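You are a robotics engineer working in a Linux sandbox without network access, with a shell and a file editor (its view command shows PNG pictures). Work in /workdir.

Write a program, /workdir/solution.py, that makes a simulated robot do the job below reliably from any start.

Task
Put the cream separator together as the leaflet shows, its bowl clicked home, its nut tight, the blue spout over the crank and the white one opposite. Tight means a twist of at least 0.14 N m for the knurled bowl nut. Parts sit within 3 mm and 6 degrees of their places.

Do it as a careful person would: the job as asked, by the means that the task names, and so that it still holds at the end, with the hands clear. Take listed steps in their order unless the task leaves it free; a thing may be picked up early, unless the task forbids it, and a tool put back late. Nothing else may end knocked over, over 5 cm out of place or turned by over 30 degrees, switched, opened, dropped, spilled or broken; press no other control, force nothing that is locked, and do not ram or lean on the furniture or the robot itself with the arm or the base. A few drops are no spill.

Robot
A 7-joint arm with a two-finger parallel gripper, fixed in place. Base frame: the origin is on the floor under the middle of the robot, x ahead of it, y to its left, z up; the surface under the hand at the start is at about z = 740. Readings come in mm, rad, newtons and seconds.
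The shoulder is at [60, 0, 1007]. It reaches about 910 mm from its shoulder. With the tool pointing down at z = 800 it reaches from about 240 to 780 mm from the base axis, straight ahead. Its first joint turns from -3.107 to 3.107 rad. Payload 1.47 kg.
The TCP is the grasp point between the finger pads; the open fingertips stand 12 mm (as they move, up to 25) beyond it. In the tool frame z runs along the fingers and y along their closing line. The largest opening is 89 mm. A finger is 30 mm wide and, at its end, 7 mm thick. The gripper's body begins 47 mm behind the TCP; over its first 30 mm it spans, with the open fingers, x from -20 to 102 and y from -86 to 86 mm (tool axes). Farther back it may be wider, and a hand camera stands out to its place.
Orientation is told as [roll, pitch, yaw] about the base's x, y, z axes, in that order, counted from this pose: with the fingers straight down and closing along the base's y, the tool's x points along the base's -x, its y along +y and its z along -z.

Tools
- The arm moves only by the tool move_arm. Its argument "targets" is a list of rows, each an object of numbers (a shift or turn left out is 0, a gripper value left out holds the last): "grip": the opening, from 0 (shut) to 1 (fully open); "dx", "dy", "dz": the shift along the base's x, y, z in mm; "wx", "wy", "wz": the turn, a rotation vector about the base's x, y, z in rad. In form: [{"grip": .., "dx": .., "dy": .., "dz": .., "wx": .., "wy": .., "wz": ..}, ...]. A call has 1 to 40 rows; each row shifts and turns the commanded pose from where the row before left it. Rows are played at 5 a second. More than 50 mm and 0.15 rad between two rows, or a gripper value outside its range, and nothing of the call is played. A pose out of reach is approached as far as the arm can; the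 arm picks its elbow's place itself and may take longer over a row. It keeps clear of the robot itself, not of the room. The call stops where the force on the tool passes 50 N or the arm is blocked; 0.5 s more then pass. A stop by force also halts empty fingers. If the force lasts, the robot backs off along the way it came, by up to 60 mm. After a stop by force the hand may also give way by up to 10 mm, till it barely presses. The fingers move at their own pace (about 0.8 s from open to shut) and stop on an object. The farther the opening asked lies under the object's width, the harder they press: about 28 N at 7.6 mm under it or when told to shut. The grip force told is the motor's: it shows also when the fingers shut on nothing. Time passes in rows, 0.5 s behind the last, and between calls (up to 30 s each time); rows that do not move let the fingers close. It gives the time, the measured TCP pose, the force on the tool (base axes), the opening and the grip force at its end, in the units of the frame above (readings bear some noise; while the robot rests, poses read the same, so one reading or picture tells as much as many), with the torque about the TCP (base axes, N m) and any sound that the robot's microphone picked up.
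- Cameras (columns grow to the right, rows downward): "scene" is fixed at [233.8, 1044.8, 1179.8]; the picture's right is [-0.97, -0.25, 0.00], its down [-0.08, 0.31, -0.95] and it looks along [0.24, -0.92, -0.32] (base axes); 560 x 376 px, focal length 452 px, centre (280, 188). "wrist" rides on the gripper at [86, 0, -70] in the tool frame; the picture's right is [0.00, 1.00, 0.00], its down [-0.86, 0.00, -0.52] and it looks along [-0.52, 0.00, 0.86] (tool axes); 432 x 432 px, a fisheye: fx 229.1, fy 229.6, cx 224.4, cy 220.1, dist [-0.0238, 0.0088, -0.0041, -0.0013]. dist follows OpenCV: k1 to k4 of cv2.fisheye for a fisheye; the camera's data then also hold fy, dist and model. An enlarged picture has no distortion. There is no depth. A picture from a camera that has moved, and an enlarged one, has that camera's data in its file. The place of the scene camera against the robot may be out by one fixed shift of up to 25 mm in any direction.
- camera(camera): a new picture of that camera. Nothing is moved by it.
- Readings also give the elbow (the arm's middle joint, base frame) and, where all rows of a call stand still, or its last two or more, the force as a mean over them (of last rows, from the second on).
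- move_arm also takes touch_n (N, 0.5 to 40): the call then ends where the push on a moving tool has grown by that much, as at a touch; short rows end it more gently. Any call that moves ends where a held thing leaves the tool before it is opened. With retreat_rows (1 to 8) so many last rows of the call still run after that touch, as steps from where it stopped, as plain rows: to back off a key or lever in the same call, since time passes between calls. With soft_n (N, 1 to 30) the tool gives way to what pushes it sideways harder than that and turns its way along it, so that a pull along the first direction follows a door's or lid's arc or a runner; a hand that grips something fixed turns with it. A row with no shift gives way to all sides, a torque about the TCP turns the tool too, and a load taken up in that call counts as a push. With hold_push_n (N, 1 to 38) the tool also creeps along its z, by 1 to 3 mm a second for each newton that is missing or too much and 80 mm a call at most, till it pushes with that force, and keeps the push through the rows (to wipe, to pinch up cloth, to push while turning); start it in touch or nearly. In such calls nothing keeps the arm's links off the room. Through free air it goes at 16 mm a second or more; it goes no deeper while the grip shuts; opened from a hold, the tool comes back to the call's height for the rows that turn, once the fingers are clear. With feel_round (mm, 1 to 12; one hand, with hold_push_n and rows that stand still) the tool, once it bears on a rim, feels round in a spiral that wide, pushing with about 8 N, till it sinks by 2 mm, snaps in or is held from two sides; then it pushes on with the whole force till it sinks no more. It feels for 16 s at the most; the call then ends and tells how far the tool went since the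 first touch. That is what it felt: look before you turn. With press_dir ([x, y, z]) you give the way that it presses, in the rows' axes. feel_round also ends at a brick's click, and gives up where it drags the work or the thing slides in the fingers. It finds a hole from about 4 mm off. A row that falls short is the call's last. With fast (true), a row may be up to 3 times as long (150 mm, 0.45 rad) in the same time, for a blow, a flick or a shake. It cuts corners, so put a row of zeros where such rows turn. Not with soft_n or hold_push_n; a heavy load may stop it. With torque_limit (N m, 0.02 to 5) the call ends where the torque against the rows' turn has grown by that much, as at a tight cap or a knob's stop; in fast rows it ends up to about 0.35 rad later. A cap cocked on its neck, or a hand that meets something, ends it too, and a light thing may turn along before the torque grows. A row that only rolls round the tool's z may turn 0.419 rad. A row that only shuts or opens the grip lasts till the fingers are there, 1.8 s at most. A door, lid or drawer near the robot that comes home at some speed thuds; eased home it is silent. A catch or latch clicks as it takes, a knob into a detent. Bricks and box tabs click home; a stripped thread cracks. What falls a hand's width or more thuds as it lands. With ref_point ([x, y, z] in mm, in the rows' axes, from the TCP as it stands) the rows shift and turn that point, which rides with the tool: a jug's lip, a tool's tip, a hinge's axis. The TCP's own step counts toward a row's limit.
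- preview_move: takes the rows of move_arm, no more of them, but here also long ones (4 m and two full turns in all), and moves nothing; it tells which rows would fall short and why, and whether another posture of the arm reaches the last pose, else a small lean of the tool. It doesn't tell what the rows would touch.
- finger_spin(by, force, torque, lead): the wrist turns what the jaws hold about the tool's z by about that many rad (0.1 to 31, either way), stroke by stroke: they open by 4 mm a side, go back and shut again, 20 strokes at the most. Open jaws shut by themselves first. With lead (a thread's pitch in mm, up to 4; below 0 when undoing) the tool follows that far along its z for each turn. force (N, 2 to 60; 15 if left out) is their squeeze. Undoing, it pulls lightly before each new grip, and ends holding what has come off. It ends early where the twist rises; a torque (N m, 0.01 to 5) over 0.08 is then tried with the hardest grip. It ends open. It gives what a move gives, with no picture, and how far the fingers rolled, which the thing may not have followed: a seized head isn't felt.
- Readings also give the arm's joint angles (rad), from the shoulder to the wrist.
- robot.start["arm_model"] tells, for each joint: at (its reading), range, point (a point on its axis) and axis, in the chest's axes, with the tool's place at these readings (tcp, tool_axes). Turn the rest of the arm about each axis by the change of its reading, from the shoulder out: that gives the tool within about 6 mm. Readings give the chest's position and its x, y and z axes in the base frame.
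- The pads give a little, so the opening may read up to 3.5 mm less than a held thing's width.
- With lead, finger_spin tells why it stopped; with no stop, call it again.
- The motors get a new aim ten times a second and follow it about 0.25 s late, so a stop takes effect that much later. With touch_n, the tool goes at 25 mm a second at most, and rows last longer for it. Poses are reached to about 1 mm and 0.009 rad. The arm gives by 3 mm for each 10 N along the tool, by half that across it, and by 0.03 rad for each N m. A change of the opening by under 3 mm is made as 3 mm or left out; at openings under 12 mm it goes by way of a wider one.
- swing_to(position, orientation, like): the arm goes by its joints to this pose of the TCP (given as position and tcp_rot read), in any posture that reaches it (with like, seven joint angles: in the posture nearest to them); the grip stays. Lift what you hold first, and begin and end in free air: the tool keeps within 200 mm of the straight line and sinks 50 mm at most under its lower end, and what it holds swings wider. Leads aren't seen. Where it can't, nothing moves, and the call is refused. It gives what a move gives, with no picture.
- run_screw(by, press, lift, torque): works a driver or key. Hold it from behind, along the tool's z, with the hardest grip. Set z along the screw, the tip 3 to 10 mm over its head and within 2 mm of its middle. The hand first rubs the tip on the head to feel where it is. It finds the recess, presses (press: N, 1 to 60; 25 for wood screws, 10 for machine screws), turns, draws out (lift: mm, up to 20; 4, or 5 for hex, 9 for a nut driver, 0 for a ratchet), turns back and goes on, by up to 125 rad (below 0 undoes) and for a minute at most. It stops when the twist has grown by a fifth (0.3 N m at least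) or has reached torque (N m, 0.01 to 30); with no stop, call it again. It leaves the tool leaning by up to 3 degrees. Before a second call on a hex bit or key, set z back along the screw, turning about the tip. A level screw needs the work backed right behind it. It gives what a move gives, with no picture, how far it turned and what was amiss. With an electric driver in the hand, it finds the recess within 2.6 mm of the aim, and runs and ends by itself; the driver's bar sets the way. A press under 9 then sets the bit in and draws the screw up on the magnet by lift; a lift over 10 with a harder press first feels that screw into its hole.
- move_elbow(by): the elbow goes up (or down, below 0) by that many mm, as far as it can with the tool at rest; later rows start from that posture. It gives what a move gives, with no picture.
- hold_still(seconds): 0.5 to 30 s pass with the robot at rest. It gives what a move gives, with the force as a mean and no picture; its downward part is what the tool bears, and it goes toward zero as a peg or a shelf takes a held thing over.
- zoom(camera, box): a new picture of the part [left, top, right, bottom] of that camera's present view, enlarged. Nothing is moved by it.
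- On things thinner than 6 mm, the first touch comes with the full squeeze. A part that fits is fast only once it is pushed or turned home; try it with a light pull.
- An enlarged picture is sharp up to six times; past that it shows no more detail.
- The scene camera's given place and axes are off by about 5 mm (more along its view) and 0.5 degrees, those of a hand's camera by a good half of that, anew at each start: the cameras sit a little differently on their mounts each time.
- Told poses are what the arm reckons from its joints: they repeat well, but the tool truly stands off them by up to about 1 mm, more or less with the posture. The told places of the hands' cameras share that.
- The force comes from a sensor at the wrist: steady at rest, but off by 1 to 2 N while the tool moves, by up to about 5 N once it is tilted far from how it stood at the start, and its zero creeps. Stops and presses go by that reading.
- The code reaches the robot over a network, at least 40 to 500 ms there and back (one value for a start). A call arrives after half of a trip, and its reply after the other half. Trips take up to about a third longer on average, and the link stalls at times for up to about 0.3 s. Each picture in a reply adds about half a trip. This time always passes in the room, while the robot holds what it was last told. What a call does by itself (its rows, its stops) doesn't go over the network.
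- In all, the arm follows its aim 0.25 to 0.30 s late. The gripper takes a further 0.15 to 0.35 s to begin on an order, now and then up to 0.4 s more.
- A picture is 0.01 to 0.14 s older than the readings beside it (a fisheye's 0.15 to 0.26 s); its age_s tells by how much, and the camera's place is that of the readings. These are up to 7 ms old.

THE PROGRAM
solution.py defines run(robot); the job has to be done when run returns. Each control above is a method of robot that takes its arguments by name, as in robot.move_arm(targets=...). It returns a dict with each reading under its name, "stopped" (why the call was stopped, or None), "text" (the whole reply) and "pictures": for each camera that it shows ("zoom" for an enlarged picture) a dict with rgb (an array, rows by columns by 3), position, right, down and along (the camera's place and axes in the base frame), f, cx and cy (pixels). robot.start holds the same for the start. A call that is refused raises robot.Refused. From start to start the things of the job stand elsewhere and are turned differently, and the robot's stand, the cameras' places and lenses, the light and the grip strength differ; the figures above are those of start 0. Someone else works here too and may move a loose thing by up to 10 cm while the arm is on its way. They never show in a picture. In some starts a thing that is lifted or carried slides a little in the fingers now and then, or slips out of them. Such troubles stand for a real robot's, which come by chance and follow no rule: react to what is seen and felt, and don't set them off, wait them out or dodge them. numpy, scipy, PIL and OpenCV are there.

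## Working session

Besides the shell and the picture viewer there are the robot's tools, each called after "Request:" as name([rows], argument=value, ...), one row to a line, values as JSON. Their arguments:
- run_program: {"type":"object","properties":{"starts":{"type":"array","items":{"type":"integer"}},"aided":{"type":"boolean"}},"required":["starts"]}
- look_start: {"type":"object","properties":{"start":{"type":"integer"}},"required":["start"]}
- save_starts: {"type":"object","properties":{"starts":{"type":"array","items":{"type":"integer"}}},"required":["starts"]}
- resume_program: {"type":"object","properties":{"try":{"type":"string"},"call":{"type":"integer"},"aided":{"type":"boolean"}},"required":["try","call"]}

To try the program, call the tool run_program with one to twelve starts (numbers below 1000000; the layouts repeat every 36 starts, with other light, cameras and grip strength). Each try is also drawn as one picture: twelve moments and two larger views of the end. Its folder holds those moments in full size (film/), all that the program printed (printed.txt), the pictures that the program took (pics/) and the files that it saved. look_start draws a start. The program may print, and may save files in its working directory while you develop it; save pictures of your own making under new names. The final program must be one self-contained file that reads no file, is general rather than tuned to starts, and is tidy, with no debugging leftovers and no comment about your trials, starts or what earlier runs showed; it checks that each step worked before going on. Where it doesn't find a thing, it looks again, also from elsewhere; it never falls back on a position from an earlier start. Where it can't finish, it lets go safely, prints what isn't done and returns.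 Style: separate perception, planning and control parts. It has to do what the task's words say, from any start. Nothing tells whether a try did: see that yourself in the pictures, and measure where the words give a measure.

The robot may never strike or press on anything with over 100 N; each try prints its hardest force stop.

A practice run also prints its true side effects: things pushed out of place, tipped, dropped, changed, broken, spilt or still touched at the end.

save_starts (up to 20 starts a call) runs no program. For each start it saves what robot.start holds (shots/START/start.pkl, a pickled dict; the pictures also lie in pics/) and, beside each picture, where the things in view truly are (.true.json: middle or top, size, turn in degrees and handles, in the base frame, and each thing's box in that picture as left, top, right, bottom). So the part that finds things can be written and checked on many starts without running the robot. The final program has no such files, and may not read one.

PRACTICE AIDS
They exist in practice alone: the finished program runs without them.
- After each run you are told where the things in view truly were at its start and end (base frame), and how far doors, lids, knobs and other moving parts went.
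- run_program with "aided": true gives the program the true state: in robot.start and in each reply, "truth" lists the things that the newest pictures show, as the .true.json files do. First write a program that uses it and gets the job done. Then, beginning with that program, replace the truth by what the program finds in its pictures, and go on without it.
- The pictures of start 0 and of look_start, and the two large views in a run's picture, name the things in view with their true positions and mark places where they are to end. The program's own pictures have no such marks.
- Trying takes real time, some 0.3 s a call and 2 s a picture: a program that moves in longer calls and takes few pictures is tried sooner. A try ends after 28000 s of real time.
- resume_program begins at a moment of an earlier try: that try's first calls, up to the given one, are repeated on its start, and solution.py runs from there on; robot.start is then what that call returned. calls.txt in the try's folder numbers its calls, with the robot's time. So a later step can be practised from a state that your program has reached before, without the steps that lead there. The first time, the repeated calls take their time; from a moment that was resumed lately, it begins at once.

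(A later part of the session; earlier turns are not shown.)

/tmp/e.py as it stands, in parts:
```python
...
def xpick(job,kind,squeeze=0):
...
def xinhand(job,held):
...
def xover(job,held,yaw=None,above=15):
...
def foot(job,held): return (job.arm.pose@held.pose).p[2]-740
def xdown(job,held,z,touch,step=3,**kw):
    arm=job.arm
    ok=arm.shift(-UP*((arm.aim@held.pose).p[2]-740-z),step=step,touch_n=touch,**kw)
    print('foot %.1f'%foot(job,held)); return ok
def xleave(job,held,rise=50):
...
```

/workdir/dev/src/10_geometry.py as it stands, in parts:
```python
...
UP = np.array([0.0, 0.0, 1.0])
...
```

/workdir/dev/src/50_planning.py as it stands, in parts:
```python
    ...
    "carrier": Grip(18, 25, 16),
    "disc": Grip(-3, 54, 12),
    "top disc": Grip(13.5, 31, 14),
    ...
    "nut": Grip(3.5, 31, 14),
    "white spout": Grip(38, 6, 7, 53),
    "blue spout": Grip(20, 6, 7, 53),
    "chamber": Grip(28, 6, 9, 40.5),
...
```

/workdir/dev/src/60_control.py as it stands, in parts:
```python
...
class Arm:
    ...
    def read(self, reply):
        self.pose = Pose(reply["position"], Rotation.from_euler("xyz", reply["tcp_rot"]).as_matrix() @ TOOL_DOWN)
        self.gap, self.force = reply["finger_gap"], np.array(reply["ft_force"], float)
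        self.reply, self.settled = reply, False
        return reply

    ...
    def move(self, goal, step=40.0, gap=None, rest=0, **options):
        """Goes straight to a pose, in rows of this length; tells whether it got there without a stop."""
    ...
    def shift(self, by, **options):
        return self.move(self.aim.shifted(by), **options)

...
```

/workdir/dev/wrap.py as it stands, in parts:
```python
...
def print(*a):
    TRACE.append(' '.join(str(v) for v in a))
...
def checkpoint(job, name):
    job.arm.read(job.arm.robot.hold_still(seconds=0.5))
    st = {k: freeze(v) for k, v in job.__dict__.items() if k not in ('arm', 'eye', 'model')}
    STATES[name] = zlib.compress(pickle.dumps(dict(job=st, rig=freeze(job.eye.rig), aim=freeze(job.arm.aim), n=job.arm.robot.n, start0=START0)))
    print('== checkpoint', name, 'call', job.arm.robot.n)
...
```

```bash
cd /workdir && cat dev/src/70_job.py dev/exp1.py dev/wrap.py dev/build.py; cat dev/src/0*.py
```

```text
# ======================================================================== the job

ORDER = (["base", "ring", "carrier"] + ["disc"] * DISC_COUNT
         + ["top disc", "hood", "nut", "white spout", "blue spout", "chamber", "float", "tank", "plug"])

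# Views over the table, as (bearing from the shoulder, distance, height, outward lean).
OVERVIEW = ([(a, 430, 1070, 0.3) for a in (0.95, 0.48, 0, -0.45, -0.9)]
            + [(-0.78, 590, 1060, 0.62)] + [(a, 630, 1060, 0.54) for a in (-0.5, -0.17, 0.17, 0.55, 0.95)])


class Job:
    def __init__(self, robot):
        self.arm = Arm(robot)
        self.model, self.eye = self.arm.model, Eye(robot, self.arm)
        self.ground = self.machine = self.rack = None
        self.loose, self.mounted = [], []

    def view_pose(self, angle, distance, height, tip):
        place = self.model.shoulder * [1, 1, 0] + distance * level(angle) + height * UP
        return Pose(place, lean(angle, tip) @ tool_axes(angle))

    def get_ready(self):
        """Looks over the table, finds the machine, calibrates the camera on it, then finds the parts."""
        pictures = []
        for view in OVERVIEW:
            self.arm.swing(self.view_pose(*view))
            pictures.append(self.eye.look_ahead())
            learn_wood(pictures[-1])
        found = survey(pictures, Ground(pictures), Counter(["body"]))
        if not found:
            raise Trouble("the separator's body is not to be seen")
        body, close = found[0], []
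        for k, angle in enumerate(np.linspace(-2.6, 2.6, 6)):
            top = body.pose.apply([0, 0, 130])
            self.arm.swing(Pose(top + UP * (120, 70)[k % 2], tool_axes(self.model.outward(top) + angle)))
            rim = body.pose.apply(SHAPES["body"].skin())
            close.append(self.eye.look_at(rim[rim[:, 2] > TABLE_Z + 110], 12))
        pose, share = calibrate(self.eye.rig, SHAPES["body"], body.pose, close)
        for picture in pictures + close:
            picture.place()
        body = with_turn(body._replace(pose=pose), pictures)
        self.machine = Pose(pose.p, body.pose.R)
        self.ground = Ground(pictures)
        self.loose = survey(pictures, self.ground, Counter(ORDER), [body])
        self.ground.fence_off(self.loose + [body])
        self.rack = rack_under(self.loose)
        print("calibrated", share, self.machine.p, self.eye.rig.seat.p, turn_vector(self.eye.rig.seat.R))

    def obstacles(self, but=None):
        things = [thing for thing in self.loose + self.mounted if thing is not but]
        return ([(OUTLINES.get(thing.kind, SHAPES[thing.kind]), thing.pose) for thing in things]
                + [(OUTLINES["body"], self.machine), self.rack, (self.ground, Pose([0, 0, 0]))])

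    def top_of(self, things):
        return max([self.machine.p[2] + SHAPES["body"].height]
                   + [thing.pose.p[2] + SHAPES[thing.kind].height for thing in things])

    def travel(self, goal, held=None, gap=None):
        """Goes up, swings over and comes down to a pose, with what is held."""
        arm, load = self.arm, hand_points(max(self.arm.gap, gap or 0))
        if held:
            load = np.vstack([load, held.pose.apply(MARKED.get(held.kind, SHAPES[held.kind]).skin())])
        route = plan_route(self.model, arm.aim, goal, load, self.top_of(self.mounted) + 40, self.obstacles())
        if route is None:
            raise Trouble("there is no way to a place")
        arm.move(route[0], gap=gap)
        arm.swing(route[1])
        if np.linalg.norm(goal.p - route[1].p) > 0.5:
            arm.move(goal)

    def look_for(self, kind, near):
        """Looks for a part that is not where it was: from over that place first, then over the whole table."""
        outward, distance = self.model.outward(near), apart(near, self.model.shoulder)
        local = [(outward + side, float(np.clip(distance - 190, 330, 630)), 1070, 0.3 + 0.24 * (distance > 700))
                 for side in (-0.1, 0.1)]
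        for views in (local, OVERVIEW):
            pictures = []
            for view in views:
                self.travel(self.view_pose(*view), gap=Arm.OPENING)
                pictures.append(self.eye.look_ahead())
            self.loose = [thing for thing in self.loose if not is_gone(thing, pictures)]
            missing = Counter(ORDER) - Counter(thing.kind for thing in self.loose + self.mounted)
            self.loose += survey(pictures, self.ground, missing, self.loose + [Thing("body", self.machine, 1)])
            if any(thing.kind == kind for thing in self.loose):
                return
        raise Trouble(f"the {kind} is not to be seen")
def desc(p): return '%s tilt %.1f (%.3f %.3f) yaw %.1f'%(p.p,math.degrees(p.tilt),p.axis[0],p.axis[1],math.degrees(bearing(p.R[:,0])))
def xsee(job,thing):
    kind=thing.kind; sh=MARKED.get(kind,SHAPES[kind])
    pic=job.eye.look_at(thing.pose.apply(sh.skin()),12)
    pose,sc=best_shift(sh,thing.pose,square(8,1.0),[pic],0.7)
    p3,share=fit(sh,pose,[pic],[2,2,2,0,0,0.05*(kind in MARKED)])
    pose,share=fit(sh,pose,[pic],[2,2,0,0,0,0.05*(kind in MARKED)])
    print('seen',desc(pose),'free',p3.p,'was',thing.pose.p,'%.2f %.2f'%(sc,share))
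    return thing._replace(pose=pose) if share>0.5 and sc>0.15 else None
def xpick(job,kind,squeeze=0):
    arm,eye=job.arm,job.eye; TAG[0]=kind; grip=GRIPS[kind]
    for attempt in range(3):
        thing=min([t for t in job.loose if t.kind==kind],key=lambda t:apart(t.pose.p,job.machine.p))
        choice,room=plan_grasp(job.model,thing,job.obstacles(thing),lambda p:True)
        print('--',kind,'choice',np.array(choice),'room %.1f'%room)
        job.loose.remove(thing); old=thing
        job.travel(hover_pose(thing,grasp_pose(thing,*choice)),gap=grip.width+grip.spare)
        thing=xsee(job,thing)
        if thing:
            g=grasp_pose(thing,*choice)
            arm.move(hover_pose(thing,g).shifted(-UP*(HOVER-12)))
            ok=arm.move(g,step=5,touch_n=4)
            thing=xsee(job,thing)
            if thing and ok: break
            arm.move(hover_pose(old,g))
        job.look_for(kind,old.pose.p)
    arm.set_gap(squeeze)
    assert arm.gap>0.5
    held=Thing(kind,arm.pose.inverse()@thing.pose,1)
    arm.shift(UP*20,step=7); arm.shift(UP*50)
    return held
def xinhand(job,held):
    arm,eye=job.arm,job.eye; sh=MARKED.get(held.kind,SHAPES[held.kind])
    pic=eye.look_at((arm.pose@held.pose).apply(sh.skin()),8)
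    exp=pic.tool@held.pose
    pose,share=fit(sh,exp,[pic],[2,2,2,0.05,0.05,0.05*(held.kind in MARKED)],2.5)
    new=pic.tool.inverse()@pose
    print('in hand',held.pose.p,'->',new.p,'turn',turn_vector(new.R@held.pose.R.T)*57.3,'share %.2f'%share,'world',desc(pose),'tool-told',pic.tool.p-arm.pose.p)
    assert share>0.4
    return held._replace(pose=new),pose
def xover(job,held,yaw=None,above=15):
    arm=job.arm; z=job.top_of(job.mounted)+above
    def goal(held):
        if yaw is None:
            R=tool_axes(job.model.outward(job.machine.p))@held.pose.R; R=turn_onto(R[:,2],UP)@R
        else: R=job.machine.R@turn(UP*yaw)
        return Pose([*job.machine.p[:2],z],R)@held.pose.inverse()
    job.travel(goal(held),held)
    for k in range(3):
        held,pose=xinhand(job,held)
        err=job.machine.p-pose.p; err[2]=0
        print('err',err)
        if np.linalg.norm(err)<0.4 and pose.tilt<0.015: break
        want=Pose([*job.machine.p[:2],pose.p[2]],turn_onto(pose.axis,UP)@pose.R if yaw is None else job.machine.R@turn(UP*yaw))
        if k<2: arm.move(want@pose.inverse()@arm.aim)
    job.held=held
    return held
def foot(job,held): return (job.arm.pose@held.pose).p[2]-740
def xdown(job,held,z,touch,step=3,**kw):
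    arm=job.arm
    ok=arm.shift(-UP*((arm.aim@held.pose).p[2]-740-z),step=step,touch_n=touch,**kw)
    print('foot %.1f'%foot(job,held)); return ok
def xleave(job,held,rise=50):
    arm,eye=job.arm,job.eye; kind=held.kind; grip=GRIPS[kind]; pose=arm.pose@held.pose; s0=SHAPES[kind]; sh=MARKED.get(kind,s0)
    arm.set_gap(grip.width+grip.spare*0.7); arm.shift(UP*(s0.height-grip.tips+rise))
    pic=eye.look_at(pose.apply(sh.skin()),15)
    pose=Pose([*job.machine.p[:2],pose.p[2]],turn_onto(pose.axis,UP)@pose.R)
    pose,sc=best_shift(sh,pose,np.arange(-12,6,0.5)[:,None]*UP,[pic],0.5)
    pose,share=fit(sh,pose,[pic],[1,1,2,0.03,0.03,0.05*(kind in MARKED)],0.8)
    print('! seated',kind,desc(Pose(pose.p-job.machine.p,job.machine.R.T@pose.R)),'%.2f %.2f'%(sc,share))
    job.mounted.append(Thing(kind,pose,share))


# ---------------------------------------------------------------- dev wrapper
import pickle, base64, zlib, traceback
np.set_printoptions(precision=2, suppress=True, linewidth=200)
LOG = []
TRACE = []
_print = print
def print(*a):
    TRACE.append(' '.join(str(v) for v in a))
TAG = ['']
class Traced:
    def __init__(s, robot, n0=0):
        s._r = robot; s.start = robot.start; s.Refused = robot.Refused; s.n = n0
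    def __getattr__(s, name):
        f = getattr(s._r, name)
        def call(**kw):
            s.n += 1
            r = f(**kw)
            if name in ('zoom', 'camera'):
                return r
            if 'position' in r:
                o = {k: (np.round(v, 2).tolist() if not isinstance(v, bool) else v) for k, v in kw.items() if k not in ('targets', 'like', 'position', 'orientation')}
                if 'targets' in kw:
                    d = np.sum([[t.get(k, 0) for k in ('dx', 'dy', 'dz')] for t in kw['targets']], 0); o['d'] = np.round(d, 1).tolist()
                    if 'grip' in kw['targets'][0]: o['g'] = round(kw['targets'][0]['grip'] * 88.8, 1)
                extra = [l for l in r['text'].split('\n') if not any(l.startswith(k) for k in ('time', 'position', 'tcp_rot', 'ft_force', 'torque:', 'finger_gap', 'grasp_force', 'joint', 'elbow', 'chest'))]
                print(' #%d' % s.n, name[:5], o, 't%.0f' % r['time'], r['position'], 'F', r['ft_force'], 'T', r['torque'], 'gap', r['finger_gap'], r['grasp_force'], ' | '.join(extra).replace("the force on the tool changed by as much as was asked; the commanded pose now lies on the row's line, as far along as the tool got", 'TOUCH')[:400])
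            return r
        return call
_zoom = Eye.zoom
def _logged(self, middle, half):
    p = _zoom(self, middle, half)
    LOG.append(dict(n=self.robot.n, tag=TAG[0], jpg=cv2.imencode('.png', p.rgb)[1], f=p.f, centre=p.centre, told=(p.told.p, p.told.R), tool=(self.arm.pose.p, self.arm.pose.R), gap=p.gap))
    p.entry = LOG[-1]
    print(' #%d picture %d' % (self.robot.n, len(LOG) - 1))
    return p
Eye.zoom = _logged
_fit = fit
def fit(shape, pose, pictures, slack, reach=1.5):
    r = _fit(shape, pose, pictures, slack, reach)
    name = [('M' if d is MARKED else 'S', k) for d in (SHAPES, MARKED) for k, v in d.items() if v is shape]
    for p in pictures:
        if len(pictures) < 4 and name and hasattr(p, 'entry'): p.entry['items'] = [(name[0], r[0].p, r[0].R, r[1], pose.p, pose.R)]
    return r
def freeze(o):
    if isinstance(o, Pose): return ('Pose', o.p, o.R)
    if isinstance(o, Thing): return ('Thing', [freeze(v) for v in o])
    if isinstance(o, (Block, Ground, Rig)): return ('Obj', type(o).__name__, {k: freeze(v) for k, v in o.__dict__.items() if k != 'places'})
    if isinstance(o, list): return ('list', [freeze(v) for v in o])
    if isinstance(o, tuple): return ('tuple', [freeze(v) for v in o])
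    return ('raw', o)
def thaw(t):
    if t[0] == 'Pose': return Pose(t[1], t[2])
    if t[0] == 'Thing': return Thing(*[thaw(v) for v in t[1]])
    if t[0] == 'Obj':
        o = object.__new__(globals()[t[1]]); o.__dict__.update({k: thaw(v) for k, v in t[2].items()})
        if t[1] == 'Ground':
            x, y = np.meshgrid(*(o.CORNER[k] + o.STEP * np.arange(n) for k, n in enumerate((290, 500)))); o.places = np.dstack([x, y, np.full(x.shape, TABLE_Z)])
        return o
    if t[0] == 'list': return [thaw(v) for v in t[1]]
    if t[0] == 'tuple': return tuple(thaw(v) for v in t[1])
    return t[1]
STATES = {}
def checkpoint(job, name):
    job.arm.read(job.arm.robot.hold_still(seconds=0.5))
    st = {k: freeze(v) for k, v in job.__dict__.items() if k not in ('arm', 'eye', 'model')}
    STATES[name] = zlib.compress(pickle.dumps(dict(job=st, rig=freeze(job.eye.rig), aim=freeze(job.arm.aim), n=job.arm.robot.n, start0=START0)))
    print('== checkpoint', name, 'call', job.arm.robot.n)
def make_job(robot):
    global START0
    if RESUME is None:
        w = robot.start['pictures']['wrist']
        START0 = {'arm_model': robot.start['arm_model'], 'chest position': robot.start['chest position'], 'pictures': {'wrist': {**{k: w[k] for k in ('f', 'fy', 'cx', 'cy', 'dist')}, 'rgb': np.zeros((432, 432, 3), np.uint8)}}}
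        return Job(Traced(robot))
    st = pickle.loads(zlib.decompress(base64.b64decode(RESUME))); START0 = st['start0']
    t = Traced(robot, st['n']); t.start = {**robot.start, **START0}
    job = Job(t)
    job.__dict__.update({k: thaw(v) for k, v in st['job'].items()}); job.eye.rig = thaw(st['rig']); job.arm.aim = thaw(st['aim'])
    return job
def run(robot):
    job = make_job(robot)
    try:
        experiment(job)
    except Exception:
        print(traceback.format_exc())
    open('trace.txt', 'w').write('\n'.join(TRACE) + '\n')
    _print('\n'.join(l[:200] for l in TRACE if l.startswith('!') or 'Traceback' in l))
    pickle.dump(dict(log=LOG, states=STATES, rig=freeze(job.eye.rig)), open('log.pkl', 'wb'))
"""build.py final | build.py dev exp.py [run checkpoint]"""
import sys,glob,pickle,base64,zlib
src=''.join(open(f).read() for f in sorted(glob.glob('/workdir/dev/src/*.py')))
if sys.argv[1]=='dev':
    res=None
    if len(sys.argv)>3:
        z=pickle.load(open(f'/workdir/runs/{sys.argv[3]}/log.pkl','rb'))['states'][sys.argv[4]]
        res=base64.b64encode(z).decode(); print('resume at call',pickle.loads(zlib.decompress(z))['n'])
    src+=open('/workdir/dev/wrap.py').read()+f'\nRESUME={res!r}\n'+open(sys.argv[2]).read()
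compile(src,'solution.py','exec')
open('/workdir/solution.py','w').write(src)cat: 'dev/src/0*.py': No such file or directory
```

```bash
cd /workdir && cat dev/show.py dev/tr.sh dev/lib.py; ls runs | tail -8; ls start0/pics; cat start0/pics/000_scene.true.json 2>/dev/null | head -50; ls /tmp/*.py; cat /tmp/e.py | tail -30
```

```text
"""show.py run first last [cols] [scale]: pictures of a run with their last fit drawn"""
exec(open('/workdir/dev/lib.py').read())
import sys
rig,pics=loadrun(sys.argv[1])
idx=[int(v) for v in sys.argv[2].split(',')] if ',' in sys.argv[2] else range(*[int(v) for v in sys.argv[2].split(':')])
ims=[]
for i in idx:
    if i>=len(pics): break
    p=pics[i]; it=[((MARKED if n[0]=='M' else SHAPES)[n[1]],Pose(a,b)) for n,a,b,*_ in p.items]
    ims.append(draw(p,it,'%d %s '%(i,p.tag)+' '.join('%s %.2f'%(t[0][1],t[3]) for t in p.items)))
tile(ims,'/tmp/m.png',int(sys.argv[3]) if len(sys.argv)>3 else 4,float(sys.argv[4]) if len(sys.argv)>4 else 1)
#!/bin/bash
# tr.sh run : compact trace
cat /workdir/runs/$1*/trace.txt | grep -v 'yaw 0.0 0\.[0-9]*$' | sed -e "s/ mean force: \[[^]]*\]//" -e "s/ T \[[^]]*\]//" -e "s/'//g" -e 's/move_ //' -e 's/tilt 0.0 (0.000 0.000) yaw 0.0 //' -e 's/stopped in row [0-9]*: //'| cut -c1-${2:-240}
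import glob,pickle,json,time
for _f in sorted(glob.glob('/workdir/dev/src/[0-8]*.py')): exec(compile(open(_f).read(),_f,'exec'))
from PIL import Image
np.set_printoptions(precision=2,suppress=True,linewidth=200)
def tile(ims,out='/tmp/m.png',cols=4,sc=1):
    ims=[cv2.resize(i,None,fx=sc,fy=sc,interpolation=cv2.INTER_AREA) for i in ims] if sc!=1 else ims
    H=max(i.shape[0] for i in ims);W=max(i.shape[1] for i in ims)
    M=np.zeros((H*((len(ims)+cols-1)//cols),W*cols,3),np.uint8)
    for k,i in enumerate(ims): M[k//cols*H:k//cols*H+i.shape[0],k%cols*W:k%cols*W+i.shape[1]]=i
    Image.fromarray(M).save(out)
def draw(pic,items,text=''):
    im=pic.rgb.copy()
    for k,(shape,pose) in enumerate(items):
        P,T=edge_model(shape,pose,pic,2.5)
        for (u,v) in pic.project(P[pic.shows(P)]): cv2.circle(im,(int(u*16),int(v*16)),12,[(0,255,0),(255,0,255),(0,255,255)][k%3],-1,cv2.LINE_AA,4)
    cv2.putText(im,text,(4,16),cv2.FONT_HERSHEY_SIMPLEX,0.5,(255,255,0),1,cv2.LINE_AA)
    return im
def loadlog(run,tag=None):
    log=pickle.load(open(f'/workdir/runs/{run}/log.pkl','rb')); rig=Rig()
    pics=[Picture(l['pic'],rig,Pose(l['p'],l['R']),l['gap']) for l in log]
    for p,l in zip(pics,log): p.place(); p.tag=l['tag']
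    return rig,pics
def truth(s):
    T={}
    for f in glob.glob(f'/workdir/shots/{s%36}/pics/*.true.json'):
        for t in json.load(open(f))['things']: T[(t['name'],tuple(t['centre']))]=t
    nm={'bowl ring':'ring','disc carrier':'carrier','separator disc':'disc','bowl hood':'hood','skim milk spout':'white spout','cream spout':'blue spout','float chamber':'chamber','milk float':'float','milk tank':'tank'}
    out=[]
    for t in T.values():
        c=np.array(t['centre']); n=nm.get(t['name'],t['name'])
        if 'spout' in n: c=c+34.5*level(math.radians(t['yaw']))*(1 if n[0]=='w' else -1)
        out.append((n,c,t))
    return out

def loadrun(run,prior=None):
    D=pickle.load(open(glob.glob(f'/workdir/runs/{run}*/log.pkl')[0],'rb')); rig=Rig(); pics=[]
    for l in D['log']:
        R=l['told'][1]
        d=dict(rgb=cv2.imdecode(l['jpg'],1),f=l['f'],cx=l['centre'][0]+.5,cy=l['centre'][1]+.5,position=l['told'][0],right=R[:,0],down=R[:,1],along=R[:,2])
        p=Picture(d,rig,Pose(*l['tool']),l['gap']); p.tag=l['tag']; p.n=l['n']; p.items=l.get('items',[]); pics.append(p)
    r=D['rig'][2]; rig.seat=Pose(*r['seat'][1:]); rig.woods=[v[1] for v in r['woods'][1]]; rig.offset=r['offset'][1]
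    for p in pics: p.place()
    return rig,pics
025_start0
026_start0
027_start0
028_start0
029_start0
030_start0
031_start0
032_start0
000_scene.json
000_scene.png
000_wrist.json
000_wrist.png
/tmp/a.py
/tmp/e.py
/tmp/t.py
/tmp/t2.py
/tmp/v.py
        held,pose=xinhand(job,held)
        err=job.machine.p-pose.p; err[2]=0
        print('err',err)
        if np.linalg.norm(err)<0.4 and pose.tilt<0.015: break
        want=Pose([*job.machine.p[:2],pose.p[2]],turn_onto(pose.axis,UP)@pose.R if yaw is None else job.machine.R@turn(UP*yaw))
        if k<2: arm.move(want@pose.inverse()@arm.aim)
    job.held=held
    return held
def foot(job,held): return (job.arm.pose@held.pose).p[2]-740
def xdown(job,held,z,touch,step=3,**kw):
    arm=job.arm
    ok=arm.shift(-UP*((arm.aim@held.pose).p[2]-740-z),step=step,touch_n=touch,**kw)
    print('foot %.1f'%foot(job,held)); return ok
def xleave(job,held,rise=50):
    arm,eye=job.arm,job.eye; kind=held.kind; grip=GRIPS[kind]; pose=arm.pose@held.pose; s0=SHAPES[kind]; sh=MARKED.get(kind,s0)
    arm.set_gap(grip.width+grip.spare*0.7); arm.shift(UP*(s0.height-grip.tips+rise))
    pic=eye.look_at(pose.apply(sh.skin()),15)
    pose=Pose([*job.machine.p[:2],pose.p[2]],turn_onto(pose.axis,UP)@pose.R)
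    pose,sc=best_shift(sh,pose,np.arange(-12,6,0.5)[:,None]*UP,[pic],0.5)
    pose,share=fit(sh,pose,[pic],[1,1,2,0.03,0.03,0.05*(kind in MARKED)],0.8)
    print('! seated',kind,desc(Pose(pose.p-job.machine.p,job.machine.R.T@pose.R)),'%.2f %.2f'%(sc,share))
    job.mounted.append(Thing(kind,pose,share))
def experiment(job):
    arm,eye=job.arm,job.eye
    arm.shift(-UP*41); arm.set_gap(0)
    arm.read(arm.robot.hold_still(seconds=1))
    for k in range(14):
        arm.move(arm.aim.turned(turn(-UP*(0.015 if k<6 else 0.08))),rest=2)
        print('!',k,'yaw %.3f'%bearing(arm.pose.R[:,0]),arm.reply['torque'],arm.reply.get('heard'))
        if abs(arm.reply['torque'][2])>0.9: break
```

View /workdir/start0/pics/000_scene.png

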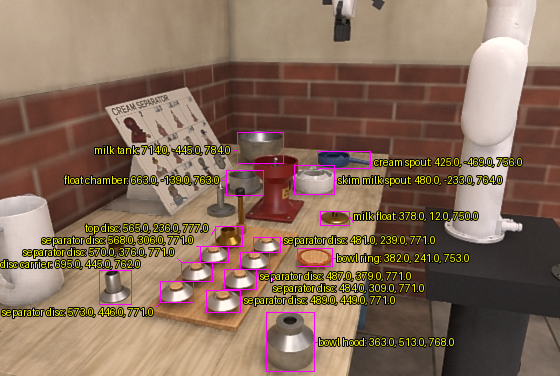

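```bash
cd /workdir && cat dev/exp1.py > /tmp/e.py && cat >> /tmp/e.py <<'E'
def experiment(job):
    arm,eye=job.arm,job.eye
    print([ (t.kind,t.pose.p) for t in job.loose]); print([ (t.kind,t.pose.p) for t in job.mounted])
    arm.shift(UP*60)
    for kind,yaw,z in (('white spout',math.pi,122),('blue spout',0,160)):
        held=xpick(job,kind)
        print('!',kind,'gap',arm.gap,arm.force,arm.reply['torque'])
        held,_=xinhand(job,held)
        held=xover(job,held,yaw)
        xdown(job,held,z+20,3,step=5)
        xinhand(job,held)
        xdown(job,held,z,3,step=2)
        print('!',kind,'foot',foot(job,held),arm.force)
        xinhand(job,held)
        xleave(job,held)
        checkpoint(job,kind)
E
python3 dev/build.py dev /tmp/e.py 031_start0 nut; tail -2 runs/031_start0/calls.txt
```

```text
resume at call 375
392 889.8 s zoom
393 891.4 s hold_still
```

Request:
resume_program(try="031_start0", call=393)

```text
start 0: the program ran to its end; ended at 911 s after 11 calls; force stops 0; side effects: none; picture: runs/033_start0/film.png
truly, at the start (base frame, mm): bowl ring middle [382.0, 241.0, 753.0], turned -85.0 degrees; disc carrier middle [695.0, 445.0, 762.0], turned 166.0 degrees; separator disc middle [489.0, 449.0, 771.0], turned -92.0 degrees; separator disc middle [487.0, 379.0, 771.0], turned -92.0 degrees; separator disc middle [484.0, 309.0, 771.0], turned -92.0 degrees; separator disc middle [481.0, 239.0, 771.0], turned -92.0 degrees; separator disc middle [573.0, 446.0, 771.0], turned -92.0 degrees; separator disc middle [570.0, 376.0, 771.0], turned -92.0 degrees; separator disc middle [568.0, 306.0, 771.0], turned -92.0 degrees; top disc middle [565.0, 236.0, 777.0], turned -92.0 degrees; bowl hood middle [363.0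, 513.0, 768.0], turned -34.0 degrees; skim milk spout middle [480.0, -233.0, 764.0], turned 102.0 degrees; cream spout middle [425.0, -469.0, 756.0], turned 175.0 degrees; float chamber middle [663.0, -139.0, 763.0], turned -8.0 degrees; milk float middle [378.0, 12.0, 750.0], turned 79.0 degrees; milk tank middle [714.0, -445.0, 784.0], turned 153.0 degrees
truly, at the end (base frame, mm): bowl ring middle [530.0, 0.0, 874.0], turned -124.0 degrees; bowl hood middle [530.0, 0.0, 904.0], turned -50.0 degrees; skim milk spout middle [480.0, -233.0, 764.0], turned 102.0 degrees; cream spout middle [425.0, -469.0, 756.0], turned 175.0 degrees; float chamber middle [663.0, -139.0, 763.0], turned -8.0 degrees; milk float middle [378.0, 12.0, 750.0], turned 79.0 degrees; milk tank middle [714.0, -445.0, 784.0], turned 153.0 degrees; tap plug middle [562.0, 166.0, 804.0], turned -92.0 degrees; bowl bottom middle [530.0, 0.0, 904.0], turned 18.0 degrees; knurled bowl nut middle [530.0, 0.0, 941.0], turned 130.0 degrees; separator crank middle [530.0, -92.0, 774.0], turned to 0.0 degrees (shut 0.0, open 360.0)
truly, parts that move: separator crank turns from 0 (shut) to 360 (open) degrees: 0 at the start, 0 to 0 on the way, 0 at the end
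Traceback (most recent call last):
  File "solution.py", line 1145, in run
    experiment(job)
    ~~~~~~~~~~^^^^^
  File "solution.py", line 1229, in experiment
    held=xpick(job,kind)
  File "solut
```

```bash
cd /workdir && dev/tr.sh 033 260 | tail -40; python3 dev/show.py 033 0:4 3 0.8
```

```text
 #376 {d: [0.0, 0.0, 60.0]} t893 [529.9, 0.8, 1062.5] F [-0.1, 0.3, -0.7] gap 40.5 0.0 
-- white spout choice [-0.95  0.   -1.  ] room 35.5
 #377 {d: [0.0, 0.0, 0.0], g: 13.0} t897 [530.0, 0.8, 1062.8] F [-0.3, 0.1, -0.4] gap 12.4 0.0
 #378 swing {} t900 [430.0, -230.4, 1011.9] F [-0.2, 0.3, -0.4] gap 12.4 0.1 
 #379 {d: [0.0, 0.0, -145.2]} t902 [429.7, -229.7, 867.2] F [-0.7, 0.2, -0.2] gap 12.4 0.0 
 #380 picture 0
seen [ 473.01 -199.12  740.  ] tilt 0.0 (0.000 0.000) yaw -78.0 free [ 473.03 -199.03  739.78] was [ 472.89 -198.75  740.  ] 0.52 0.89
 #381 {d: [0.1, -0.4, -43.0]} t904 [430.7, -230.8, 823.9] F [-0.1, 0.2, -0.2] gap 12.4 0.0 
 #382 {touch_n: 4, d: [0.0, 0.0, -21.4]} t906 [430.8, -230.6, 804.3] F [-0.5, -0.1, 0.3] gap 12.4 0.0 TOUCH
 #383 picture 1
seen [ 472.81 -199.12  740.  ] tilt 0.0 (0.000 0.000) yaw -78.2 free [ 472.97 -198.84  739.52] was [ 473.01 -199.12  740.  ] 0.31 0.79
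 #384 {d: [0.0, 0.0, 62.8]} t909 [429.9, -230.2, 866.8] F [-0.9, 0.1, -0.8] gap 12.4 0.2 
 #385 {d: [0.0, 0.0, 133.4], g: 88.8} t911 [430.9, -230.2, 1000.6] F [-0.6, 0.0, -0.2] gap 88.8 0.0 
Traceback (most recent call last):
  File "solution.py", line 1145, in run
    experiment(job)
    ~~~~~~~~~~^^^^^
  File "solution.py", line 1229, in experiment
    held=xpick(job,kind)
  File "solution.py", line 1178, in xpick
    job.look_for(kind,old.pose.p)
    ~~~~~~~~~~~~^^^^^^^^^^^^^^^^^
  File "solution.py", line 1054, in look_for
    self.travel(self.view_pose(*view), gap=Arm.OPENING)
    ~~~~~~~~~~~^^^^^^^^^^^^^^^^^^^^^^^^^^^^^^^^^^^^^^^^
  File "solution.py", line 1042, in travel
    arm.swing(route[1])
    ~~~~~~~~~^^^^^^^^^^
  File "solution.py", line 905, in swing
    self.read(self.robot.swing_to(position=goal.p.tolist(), orientation=angles.tolist(), like=joints.tolist()))
              ~~~~~~~~~~~~~~~~~~~^^^^^^^^^^^^^^^^^^^^^^^^^^^^^^^^^^^^^^^^^^^^^^^^^^^^^^^^^^^^^^^^^^^^^^^^^^^^^
  File "solution.py", line 1080, in call
    r = f(**kw)
Refused: it found no way there; nothing moved
```

View /tmp/m.png

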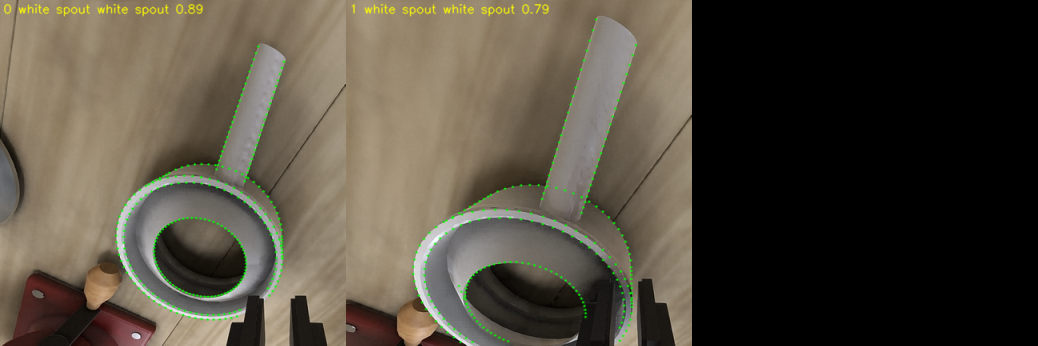

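```bash
cd /workdir && sed -i 's/"white spout": Grip(38, 6, 7, 53)/"white spout": Grip(38.5, 6, 7, 54.5)/; s/"blue spout": Grip(20, 6, 7, 53)/"blue spout": Grip(21, 6, 7, 54.5)/; s/"disc": Grip(-3, 54, 12)/"disc": Grip(-4, 54, 12)/' dev/src/50_planning.py && python3 - <<'E'
import re
s=open('/workdir/dev/exp1.py').read()
s=s.replace("ok=arm.move(g,step=5,touch_n=4)\n","ok=arm.move(g,step=5,touch_n=4) or arm.pose.p[2]-g.p[2]<3\n            print('short by',arm.pose.p[2]-g.p[2])\n")
open('/workdir/dev/exp1.py','w').write(s)
E
sed -n '/^def experiment/,$p' /tmp/e.py > /tmp/x.py; cat dev/exp1.py /tmp/x.py > /tmp/e.py; python3 dev/build.py dev /tmp/e.py 031_start0 nut
```

```text
resume at call 375
```

Request:
resume_program(try="031_start0", call=393)

```text
start 0: the program ran to its end; ended at 986 s after 55 calls; force stops 0; side effects: none; picture: runs/034_start0/film.png
truly, at the start (base frame, mm): bowl ring middle [382.0, 241.0, 753.0], turned -85.0 degrees; disc carrier middle [695.0, 445.0, 762.0], turned 166.0 degrees; separator disc middle [489.0, 449.0, 771.0], turned -92.0 degrees; separator disc middle [487.0, 379.0, 771.0], turned -92.0 degrees; separator disc middle [484.0, 309.0, 771.0], turned -92.0 degrees; separator disc middle [481.0, 239.0, 771.0], turned -92.0 degrees; separator disc middle [573.0, 446.0, 771.0], turned -92.0 degrees; separator disc middle [570.0, 376.0, 771.0], turned -92.0 degrees; separator disc middle [568.0, 306.0, 771.0], turned -92.0 degrees; top disc middle [565.0, 236.0, 777.0], turned -92.0 degrees; bowl hood middle [363.0, 513.0, 768.0], turned -34.0 degrees; skim milk spout middle [480.0, -233.0, 764.0], turned 102.0 degrees; cream spout middle [425.0, -469.0, 756.0], turned 175.0 degrees; float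 chamber middle [663.0, -139.0, 763.0], turned -8.0 degrees; milk float middle [378.0, 12.0, 750.0], turned 79.0 degrees; milk tank middle [714.0, -445.0, 784.0], turned 153.0 degrees
truly, at the end (base frame, mm): bowl hood middle [530.0, 0.0, 904.0], turned -50.0 degrees; skim milk spout middle [529.0, 34.0, 892.0], turned -89.0 degrees; cream spout middle [530.0, -35.0, 922.0], turned -90.0 degrees; float chamber middle [663.0, -139.0, 763.0], turned -8.0 degrees; milk float middle [378.0, 12.0, 750.0], turned 79.0 degrees; milk tank middle [714.0, -445.0, 784.0], turned 153.0 degrees; tap plug middle [562.0, 166.0, 804.0], turned -92.0 degrees; bowl bottom middle [530.0, 0.0, 904.0], turned 18.0 degrees; knurled bowl nut middle [530.0, 0.0, 941.0], turned 130.0 degrees; ring holder middle [382.0, 243.0, 747.0], turned -84.0 degrees; disc holder middle [526.0, 308.0, 760.0], turned -92.0 degrees; leaflet middle [864.0, -107.0, 873.0], turned -90.0 degrees
truly, parts that move: separator crank turns from 0 (shut) to 360 (open) degrees: 0 at the start, 0 to 0 on the way, 0 at the end
! white spout gap 6.0 [-0.5  0.3 -1.3] [-0.01, -0.01, 0.03]
! white spout foot 127.99891126376122 [ 0.1  0.1 -0.3]
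! seated white spout [ -1.43  -0.34 128.04] tilt 0.4 (0.004 -0.005) yaw -179.8 0.22 0.82
! blue spout gap 6.0 [-0.3  0.2 -1.4] [0.05, -0.09, 0.02]
! blue spout foot 166.410442687078 [-0.1  0.3  0. ]
! seated blue spout [  0.27   0.02 165.92] tilt 0.1 (0.002 -0.001) yaw 0.0 0.46 0.85
```

```bash
cd /workdir && dev/tr.sh 034 260 | tail -90; python3 dev/show.py 034 0:16 4 0.75
```

```text
 #378 swing {} t900 [429.0, -231.0, 1012.2] F [-0.3, 0.3, -0.3] gap 12.4 0.1 
 #379 {d: [0.0, 0.0, -145.2]} t902 [429.0, -231.0, 866.8] F [-0.3, 0.2, 0.0] gap 12.4 0.0 
 #380 picture 0
seen [ 473.   -199.02  740.  ] tilt 0.0 (0.000 0.000) yaw -78.1 free [ 473.02 -198.94  739.83] was [ 472.89 -198.75  740.  ] 0.53 0.89
 #381 {d: [0.1, -0.3, -43.0]} t904 [429.5, -231.4, 824.0] F [-0.1, 0.2, -0.2] gap 12.4 0.0 
 #382 {touch_n: 4, d: [0.0, 0.0, -20.9]} t906 [429.6, -230.8, 803.2] F [-0.1, -0.2, 0.5] gap 12.4 0.0 
short by 0.02825226865343211
 #383 picture 1
seen [ 472.82 -199.07  740.  ] tilt 0.0 (0.000 0.000) yaw -78.2 free [ 472.98 -198.81  739.57] was [ 473.   -199.02  740.  ] 0.30 0.81
 #384 {d: [0.0, 0.0, 0.0], g: 0.0} t909 [429.6, -230.5, 803.2] F [0.3, 0.8, 0.0] gap 6.0 28.0
 #385 {d: [0.0, 0.0, 20.0]} t911 [429.1, -230.8, 822.7] F [-0.3, 0.1, -1.6] gap 6.0 27.6 
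 #386 {d: [0.0, 0.0, 50.0]} t912 [429.3, -230.4, 873.1] F [-0.5, 0.3, -1.3] gap 6.0 27.7 
! white spout gap 6.0 [-0.5  0.3 -1.3] [-0.01, -0.01, 0.03]
 #387 picture 2
in hand [ -0.3  -53.43  63.2 ] -> [ -0.57 -52.88  63.33] turn [-0.22  0.05  0.22] share 0.78 world [ 471.82 -200.37  809.22] tilt 0.4 (0.004 0.005) yaw -78.5 tool-told [-0.01 -1.13 -0.41]
 #388 {d: [0.0, 0.0, 178.8]} t915 [429.1, -230.9, 1051.0] F [0.0, 0.5, -1.7] gap 6.0 27.6 
 #389 swing {} t919 [578.7, 23.1, 1051.4] F [-0.2, 0.1, -1.6] gap 6.0 27.7 
 #390 {d: [0.0, 0.0, -25.0]} t920 [578.4, 22.7, 1026.6] F [-0.3, 0.3, -1.6] gap 6.0 27.6 
 #391 picture 3
in hand [ -0.57 -52.88  63.33] -> [ -0.57 -52.69  63.85] turn [-0.38  0.02  0.05] share 0.79 world [530.46   0.12 962.77] tilt 0.2 (-0.003 -0.000) yaw 90.2 tool-told [ 0.18  0.05 -0.38]
err [-0.45  0.42  0.  ]
 #392 {d: [-0.2, 0.3, -0.1]} t922 [578.7, 22.8, 1026.3] F [-0.1, 0.1, -1.5] gap 6.0 27.7 
 #393 picture 4
in hand [ -0.57 -52.69  63.85] -> [ -0.6  -52.69  63.93] turn [-0.02 -0.   -0.01] share 0.79 world [530.43   0.53 962.25] tilt 0.3 (-0.005 -0.000) yaw 89.7 tool-told [-0.09 -0.05 -0.42]
err [-0.42  0.    0.  ]
 #394 {d: [-0.2, 0.3, -0.3]} t924 [578.7, 22.7, 1025.5] F [-0.2, 0.2, -1.5] gap 6.0 27.6 
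 #395 picture 5
in hand [ -0.6  -52.69  63.93] -> [ -0.61 -52.61  63.94] turn [-0.13 -0.04  0.02] share 0.78 world [530.41   0.09 962.23] tilt 0.1 (-0.001 0.001) yaw 90.2 tool-told [0.03 0.12 0.  ]
err [-0.39  0.45  0.  ]
 #396 {touch_n: 3, d: [0.0, 0.0, -80.8]} t930 [578.0, 22.9, 943.9] F [-0.5, 0.1, -1.7] gap 6.0 27.7 
foot 140.7
 #397 picture 6
in hand [ -0.61 -52.61  63.94] -> [ -0.66 -52.32  63.83] turn [-0.2  -0.14 -0.06] share 0.78 world [529.85   0.46 880.83] tilt 0.3 (-0.005 0.002) yaw 90.3 tool-told [-0.09  0.22  0.08]
 #398 {touch_n: 3, d: [0.0, 0.0, -20.0]} t934 [579.1, 23.0, 931.3] F [0.1, 0.1, -0.3] gap 6.0 27.4 TOUCH
foot 128.0
! white spout foot 127.99891126376122 [ 0.1  0.1 -0.3]
 #399 picture 7
in hand [ -0.61 -52.61  63.94] -> [ -0.72 -52.43  63.9 ] turn [-0.15 -0.16 -0.05] share 0.74 world [530.6    0.28 867.88] tilt 0.2 (-0.004 0.002) yaw 90.2 tool-told [-0.33 -0.02 -0.2 ]
 #400 {d: [0.0, 0.0, 0.0], g: 10.9} t936 [578.2, 22.9, 931.2] F [-0.2, 0.4, -0.3] gap 10.8 0.1
 #401 {d: [0.0, 0.0, 58.9]} t938 [577.8, 22.9, 989.6] F [-0.4, 0.3, -1.0] gap 10.8 0.0 
 #402 picture 8
! seated white spout [ -1.43  -0.34 128.04] tilt 0.4 (0.004 -0.005) yaw -179.8 0.22 0.82
 #403 hold_ {seconds: 0.5} t940 [578.0, 23.0, 990.1] F [-0.2, 0.2, -0.4] gap 10.8 0.1
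== checkpoint white spout call 403
-- blue spout choice [-0.87  0.    1.  ] room 70.4
 #404 {d: [0.0, 0.0, 23.4], g: 13.0} t942 [577.7, 23.2, 1013.8] F [-0.2, 0.3, -0.3] gap 14.0 0.1 
 #405 swing {} t947 [501.1, -435.8, 1013.0] F [-0.2, 0.3, -0.3] gap 14.0 0.1 
 #406 {d: [0.2, -0.2, -160.5]} t948 [501.8, -435.9, 853.5] F [-0.3, 0.4, -0.2] gap 14.0 0.0 
 #407 picture 9
seen [ 459.5  -471.69  740.  ] tilt 0.0 (0.000 0.000) yaw 175.3 free [ 459.5 -471.7  740. ] was [ 459.62 -471.44  740.  ] 0.57 0.89
 #408 {d: [-0.1, -0.3, -43.0]} t951 [500.9, -435.9, 809.9] F [-0.3, 0.2, -0.1] gap 14.0 0.0 
 #409 {touch_n: 4, d: [0.0, 0.0, -24.2]} t953 [500.7, -435.9, 785.7] F [-0.3, 0.4, -0.3] gap 14.0 0.1 
short by 0.02825226865343211
 #410 picture 10
seen [ 459.79 -471.76  740.  ] tilt 0.0 (0.000 0.000) yaw 175.0 free [ 459.82 -471.77  740.04] was [ 459.5  -471.69  740.  ] 0.39 0.86
 #411 {d: [0.0, 0.0, 0.0], g: 0.0} t956 [500.7, -435.9, 786.0] F [-0.2, -0.3, -0.4] gap 6.0 27.3
 #412 {d: [0.0, 0.0, 20.0]} t957 [500.8, -435.4, 805.5] F [-0.1, 0.2, -1.4] gap 6.0 27.5 
 #413 {d: [0.0, 0.0, 50.0]} t959 [501.1, -435.6, 856.4] F [-0.3, 0.2, -1.4] gap 6.0 27.2 
! blue spout gap 6.0 [-0.3  0.2 -1.4] [0.05, -0.09, 0.02]
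 #414 picture 11
in hand [ 0.99 54.39 46.  ] -> [-0.01 52.98 45.54] turn [0.14 0.07 0.15] share 0.88 world [ 460.92 -469.96  810.34] tilt 0.3 (-0.005 -0.001) yaw 174.8 tool-told [ 0.18 -0.18 -0.42]
 #415 {d: [-0.3, 0.3, 178.5]} t963 [500.4, -435.3, 1033.5] F [-0.2, 0.3, -1.3] gap 6.0 27.3 
 #416 swing {} t966 [492.6, 37.1, 1033.2] F [-0.1, 0.3, -1.4] gap 6.0 27.1 
 #417 {d: [0.0, 0.0, -25.0]} t968 [492.2, 38.4, 1009.1] F [-0.1, 0.3, -1.3] gap 6.0 27.0 
 #418 picture 12
in hand [-0.01 52.98 45.54] -> [ 0.04 52.81 45.71] turn [0.28 0.05 0.01] share 0.86 world [530.04   0.96 963.3 ] tilt 0.3 (0.004 -0.005) yaw -90.0 tool-told [ 0.19 -0.32 -0.15]
err [-0.03 -0.42  0.  ]
 #419 {d: [-0.2, -0.2, -0.3]} t970 [492.3, 38.0, 1008.7] F [-0.2, 0.3, -1.3] gap 6.0 27.2 
 #420 picture 13
in hand [ 0.04 52.81 45.71] -> [ 0.05 52.81 45.75] turn [0.03 0.02 0.  ] share 0.86 world [530.37   0.74 963.13] tilt 0.3 (-0.005 -0.001) yaw -90.0 tool-told [ 0.01  0.06 -0.4 ]
err [-0.35 -0.2   0.  ]
 #421 {d: [-0.1, -0.2, 0.2]} t972 [492.3, 37.9, 1008.4] F [-0.3, 0.4, -1.4] gap 6.0 27.7 
 #422 picture 14
in hand [ 0.05 52.81 45.75] -> [ 0.06 52.77 45.76] turn [ 0.06  0.   -0.  ] share 0.86 world [530.18   0.83 963.16] tilt 0.3 (0.005 -0.001) yaw -89.9 tool-told [0.26 0.23 0.28]
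err [-0.17 -0.29  0.  ]
 #423 {touch_n: 3, d: [0.0, 0.0, -43.2]} t976 [492.6, 37.6, 966.1] F [-0.1, 0.1, -1.3] gap 6.0 27.2 
foot 180.6
 #424 picture 15
in hand [ 0.06 52.77 45.76] -> [-0.02 52.78 45.91] turn [ 0.01 -0.04 -0.01] share 0.86 world [530.16   0.21 919.29] tilt 0.4 (0.006 -0.001) yaw -89.9 tool-told [ 0.02 -0.04 -1.11]
 #425 {touch_n: 3, d: [0.0, 0.0, -20.0]} t979 [492.2, 37.9, 951.8] F [-0.1, 0.3, 0.0] gap 6.0 28.0 TOUCH
foot 166.4
! blue spout foot 166.410442687078 [-0.1  0.3  0. ]
 #426 picture 16
in hand [ 0.06 52.77 45.76] -> [ 0.03 52.82 45.85] turn [-0.12  0.05 -0.  ] share 0.81 world [530.39   0.53 905.91] tilt 0.1 (-0.002 -0.001) yaw -90.0 tool-told [ 0.32 -0.06 -0.43]
 #427 {d: [0.0, 0.0, 0.0], g: 10.9} t982 [492.3, 37.9, 951.8] F [-0.3, 0.2, -0.2] gap 10.8 0.1
 #428 {d: [0.0, 0.0, 62.2]} t983 [492.0, 37.9, 1013.8] F [-0.3, 0.3, -0.5] gap 10.8 0.1 
 #429 picture 17
! seated blue spout [  0.27   0.02 165.92] tilt 0.1 (0.002 -0.001) yaw 0.0 0.46 0.85
 #430 hold_ {seconds: 0.5} t986 [492.1, 37.9, 1013.6] F [-0.3, 0.1, -0.3] gap 10.8 0.1
== checkpoint blue spout call 430
```

View /tmp/m.png

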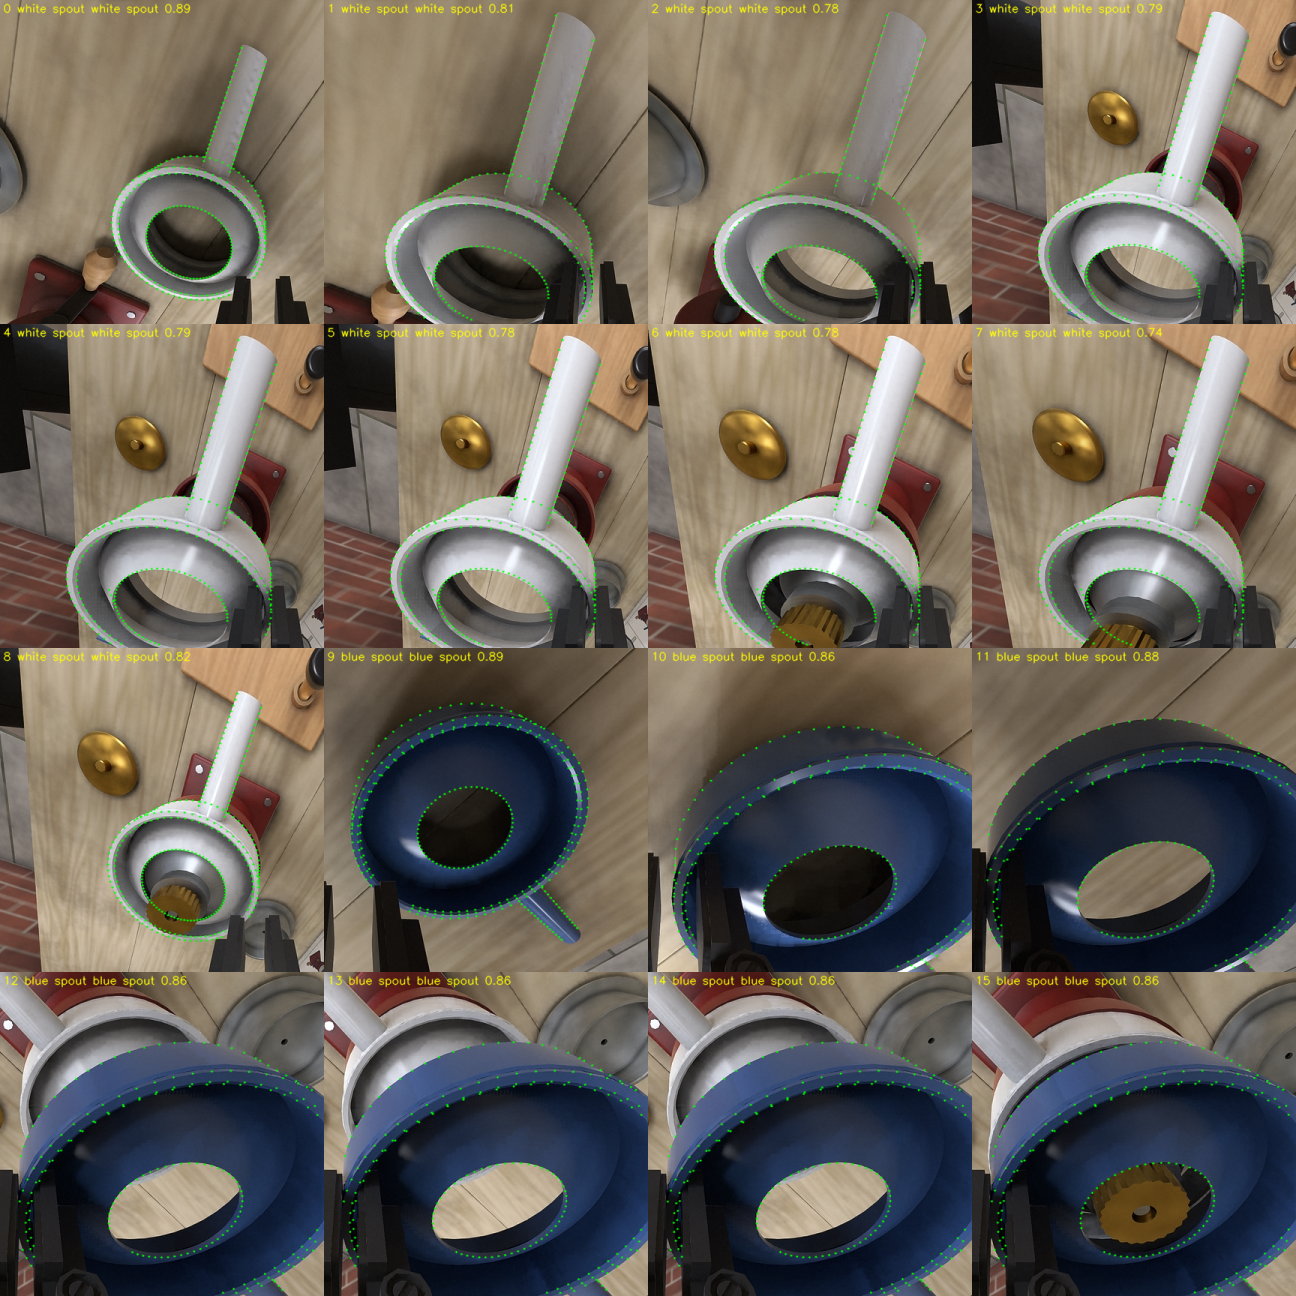

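```bash
cd /workdir && cat dev/exp1.py > /tmp/e.py && cat >> /tmp/e.py <<'E'
def experiment(job):
    arm,eye=job.arm,job.eye
    for kind,yaw,z in (('chamber',None,186),('float',None,205),('tank',None,222),('plug',None,225)):
        held=xpick(job,kind)
        print('!',kind,'gap',arm.gap,arm.force,arm.reply['torque'])
        held,_=xinhand(job,held)
        held=xover(job,held,yaw)
        if xdown(job,held,z+(24 if kind!='plug' else 45),3,step=5):
            xinhand(job,held)
            xdown(job,held,z,3,step=2)
        print('!',kind,'foot',foot(job,held),arm.force)
        xinhand(job,held)
        xleave(job,held)
        checkpoint(job,kind)
E
python3 dev/build.py dev /tmp/e.py 034_start0 'blue spout'; tail -1 runs/034_start0/calls.txt
```

```text
resume at call 430
448 985.8 s hold_still
```

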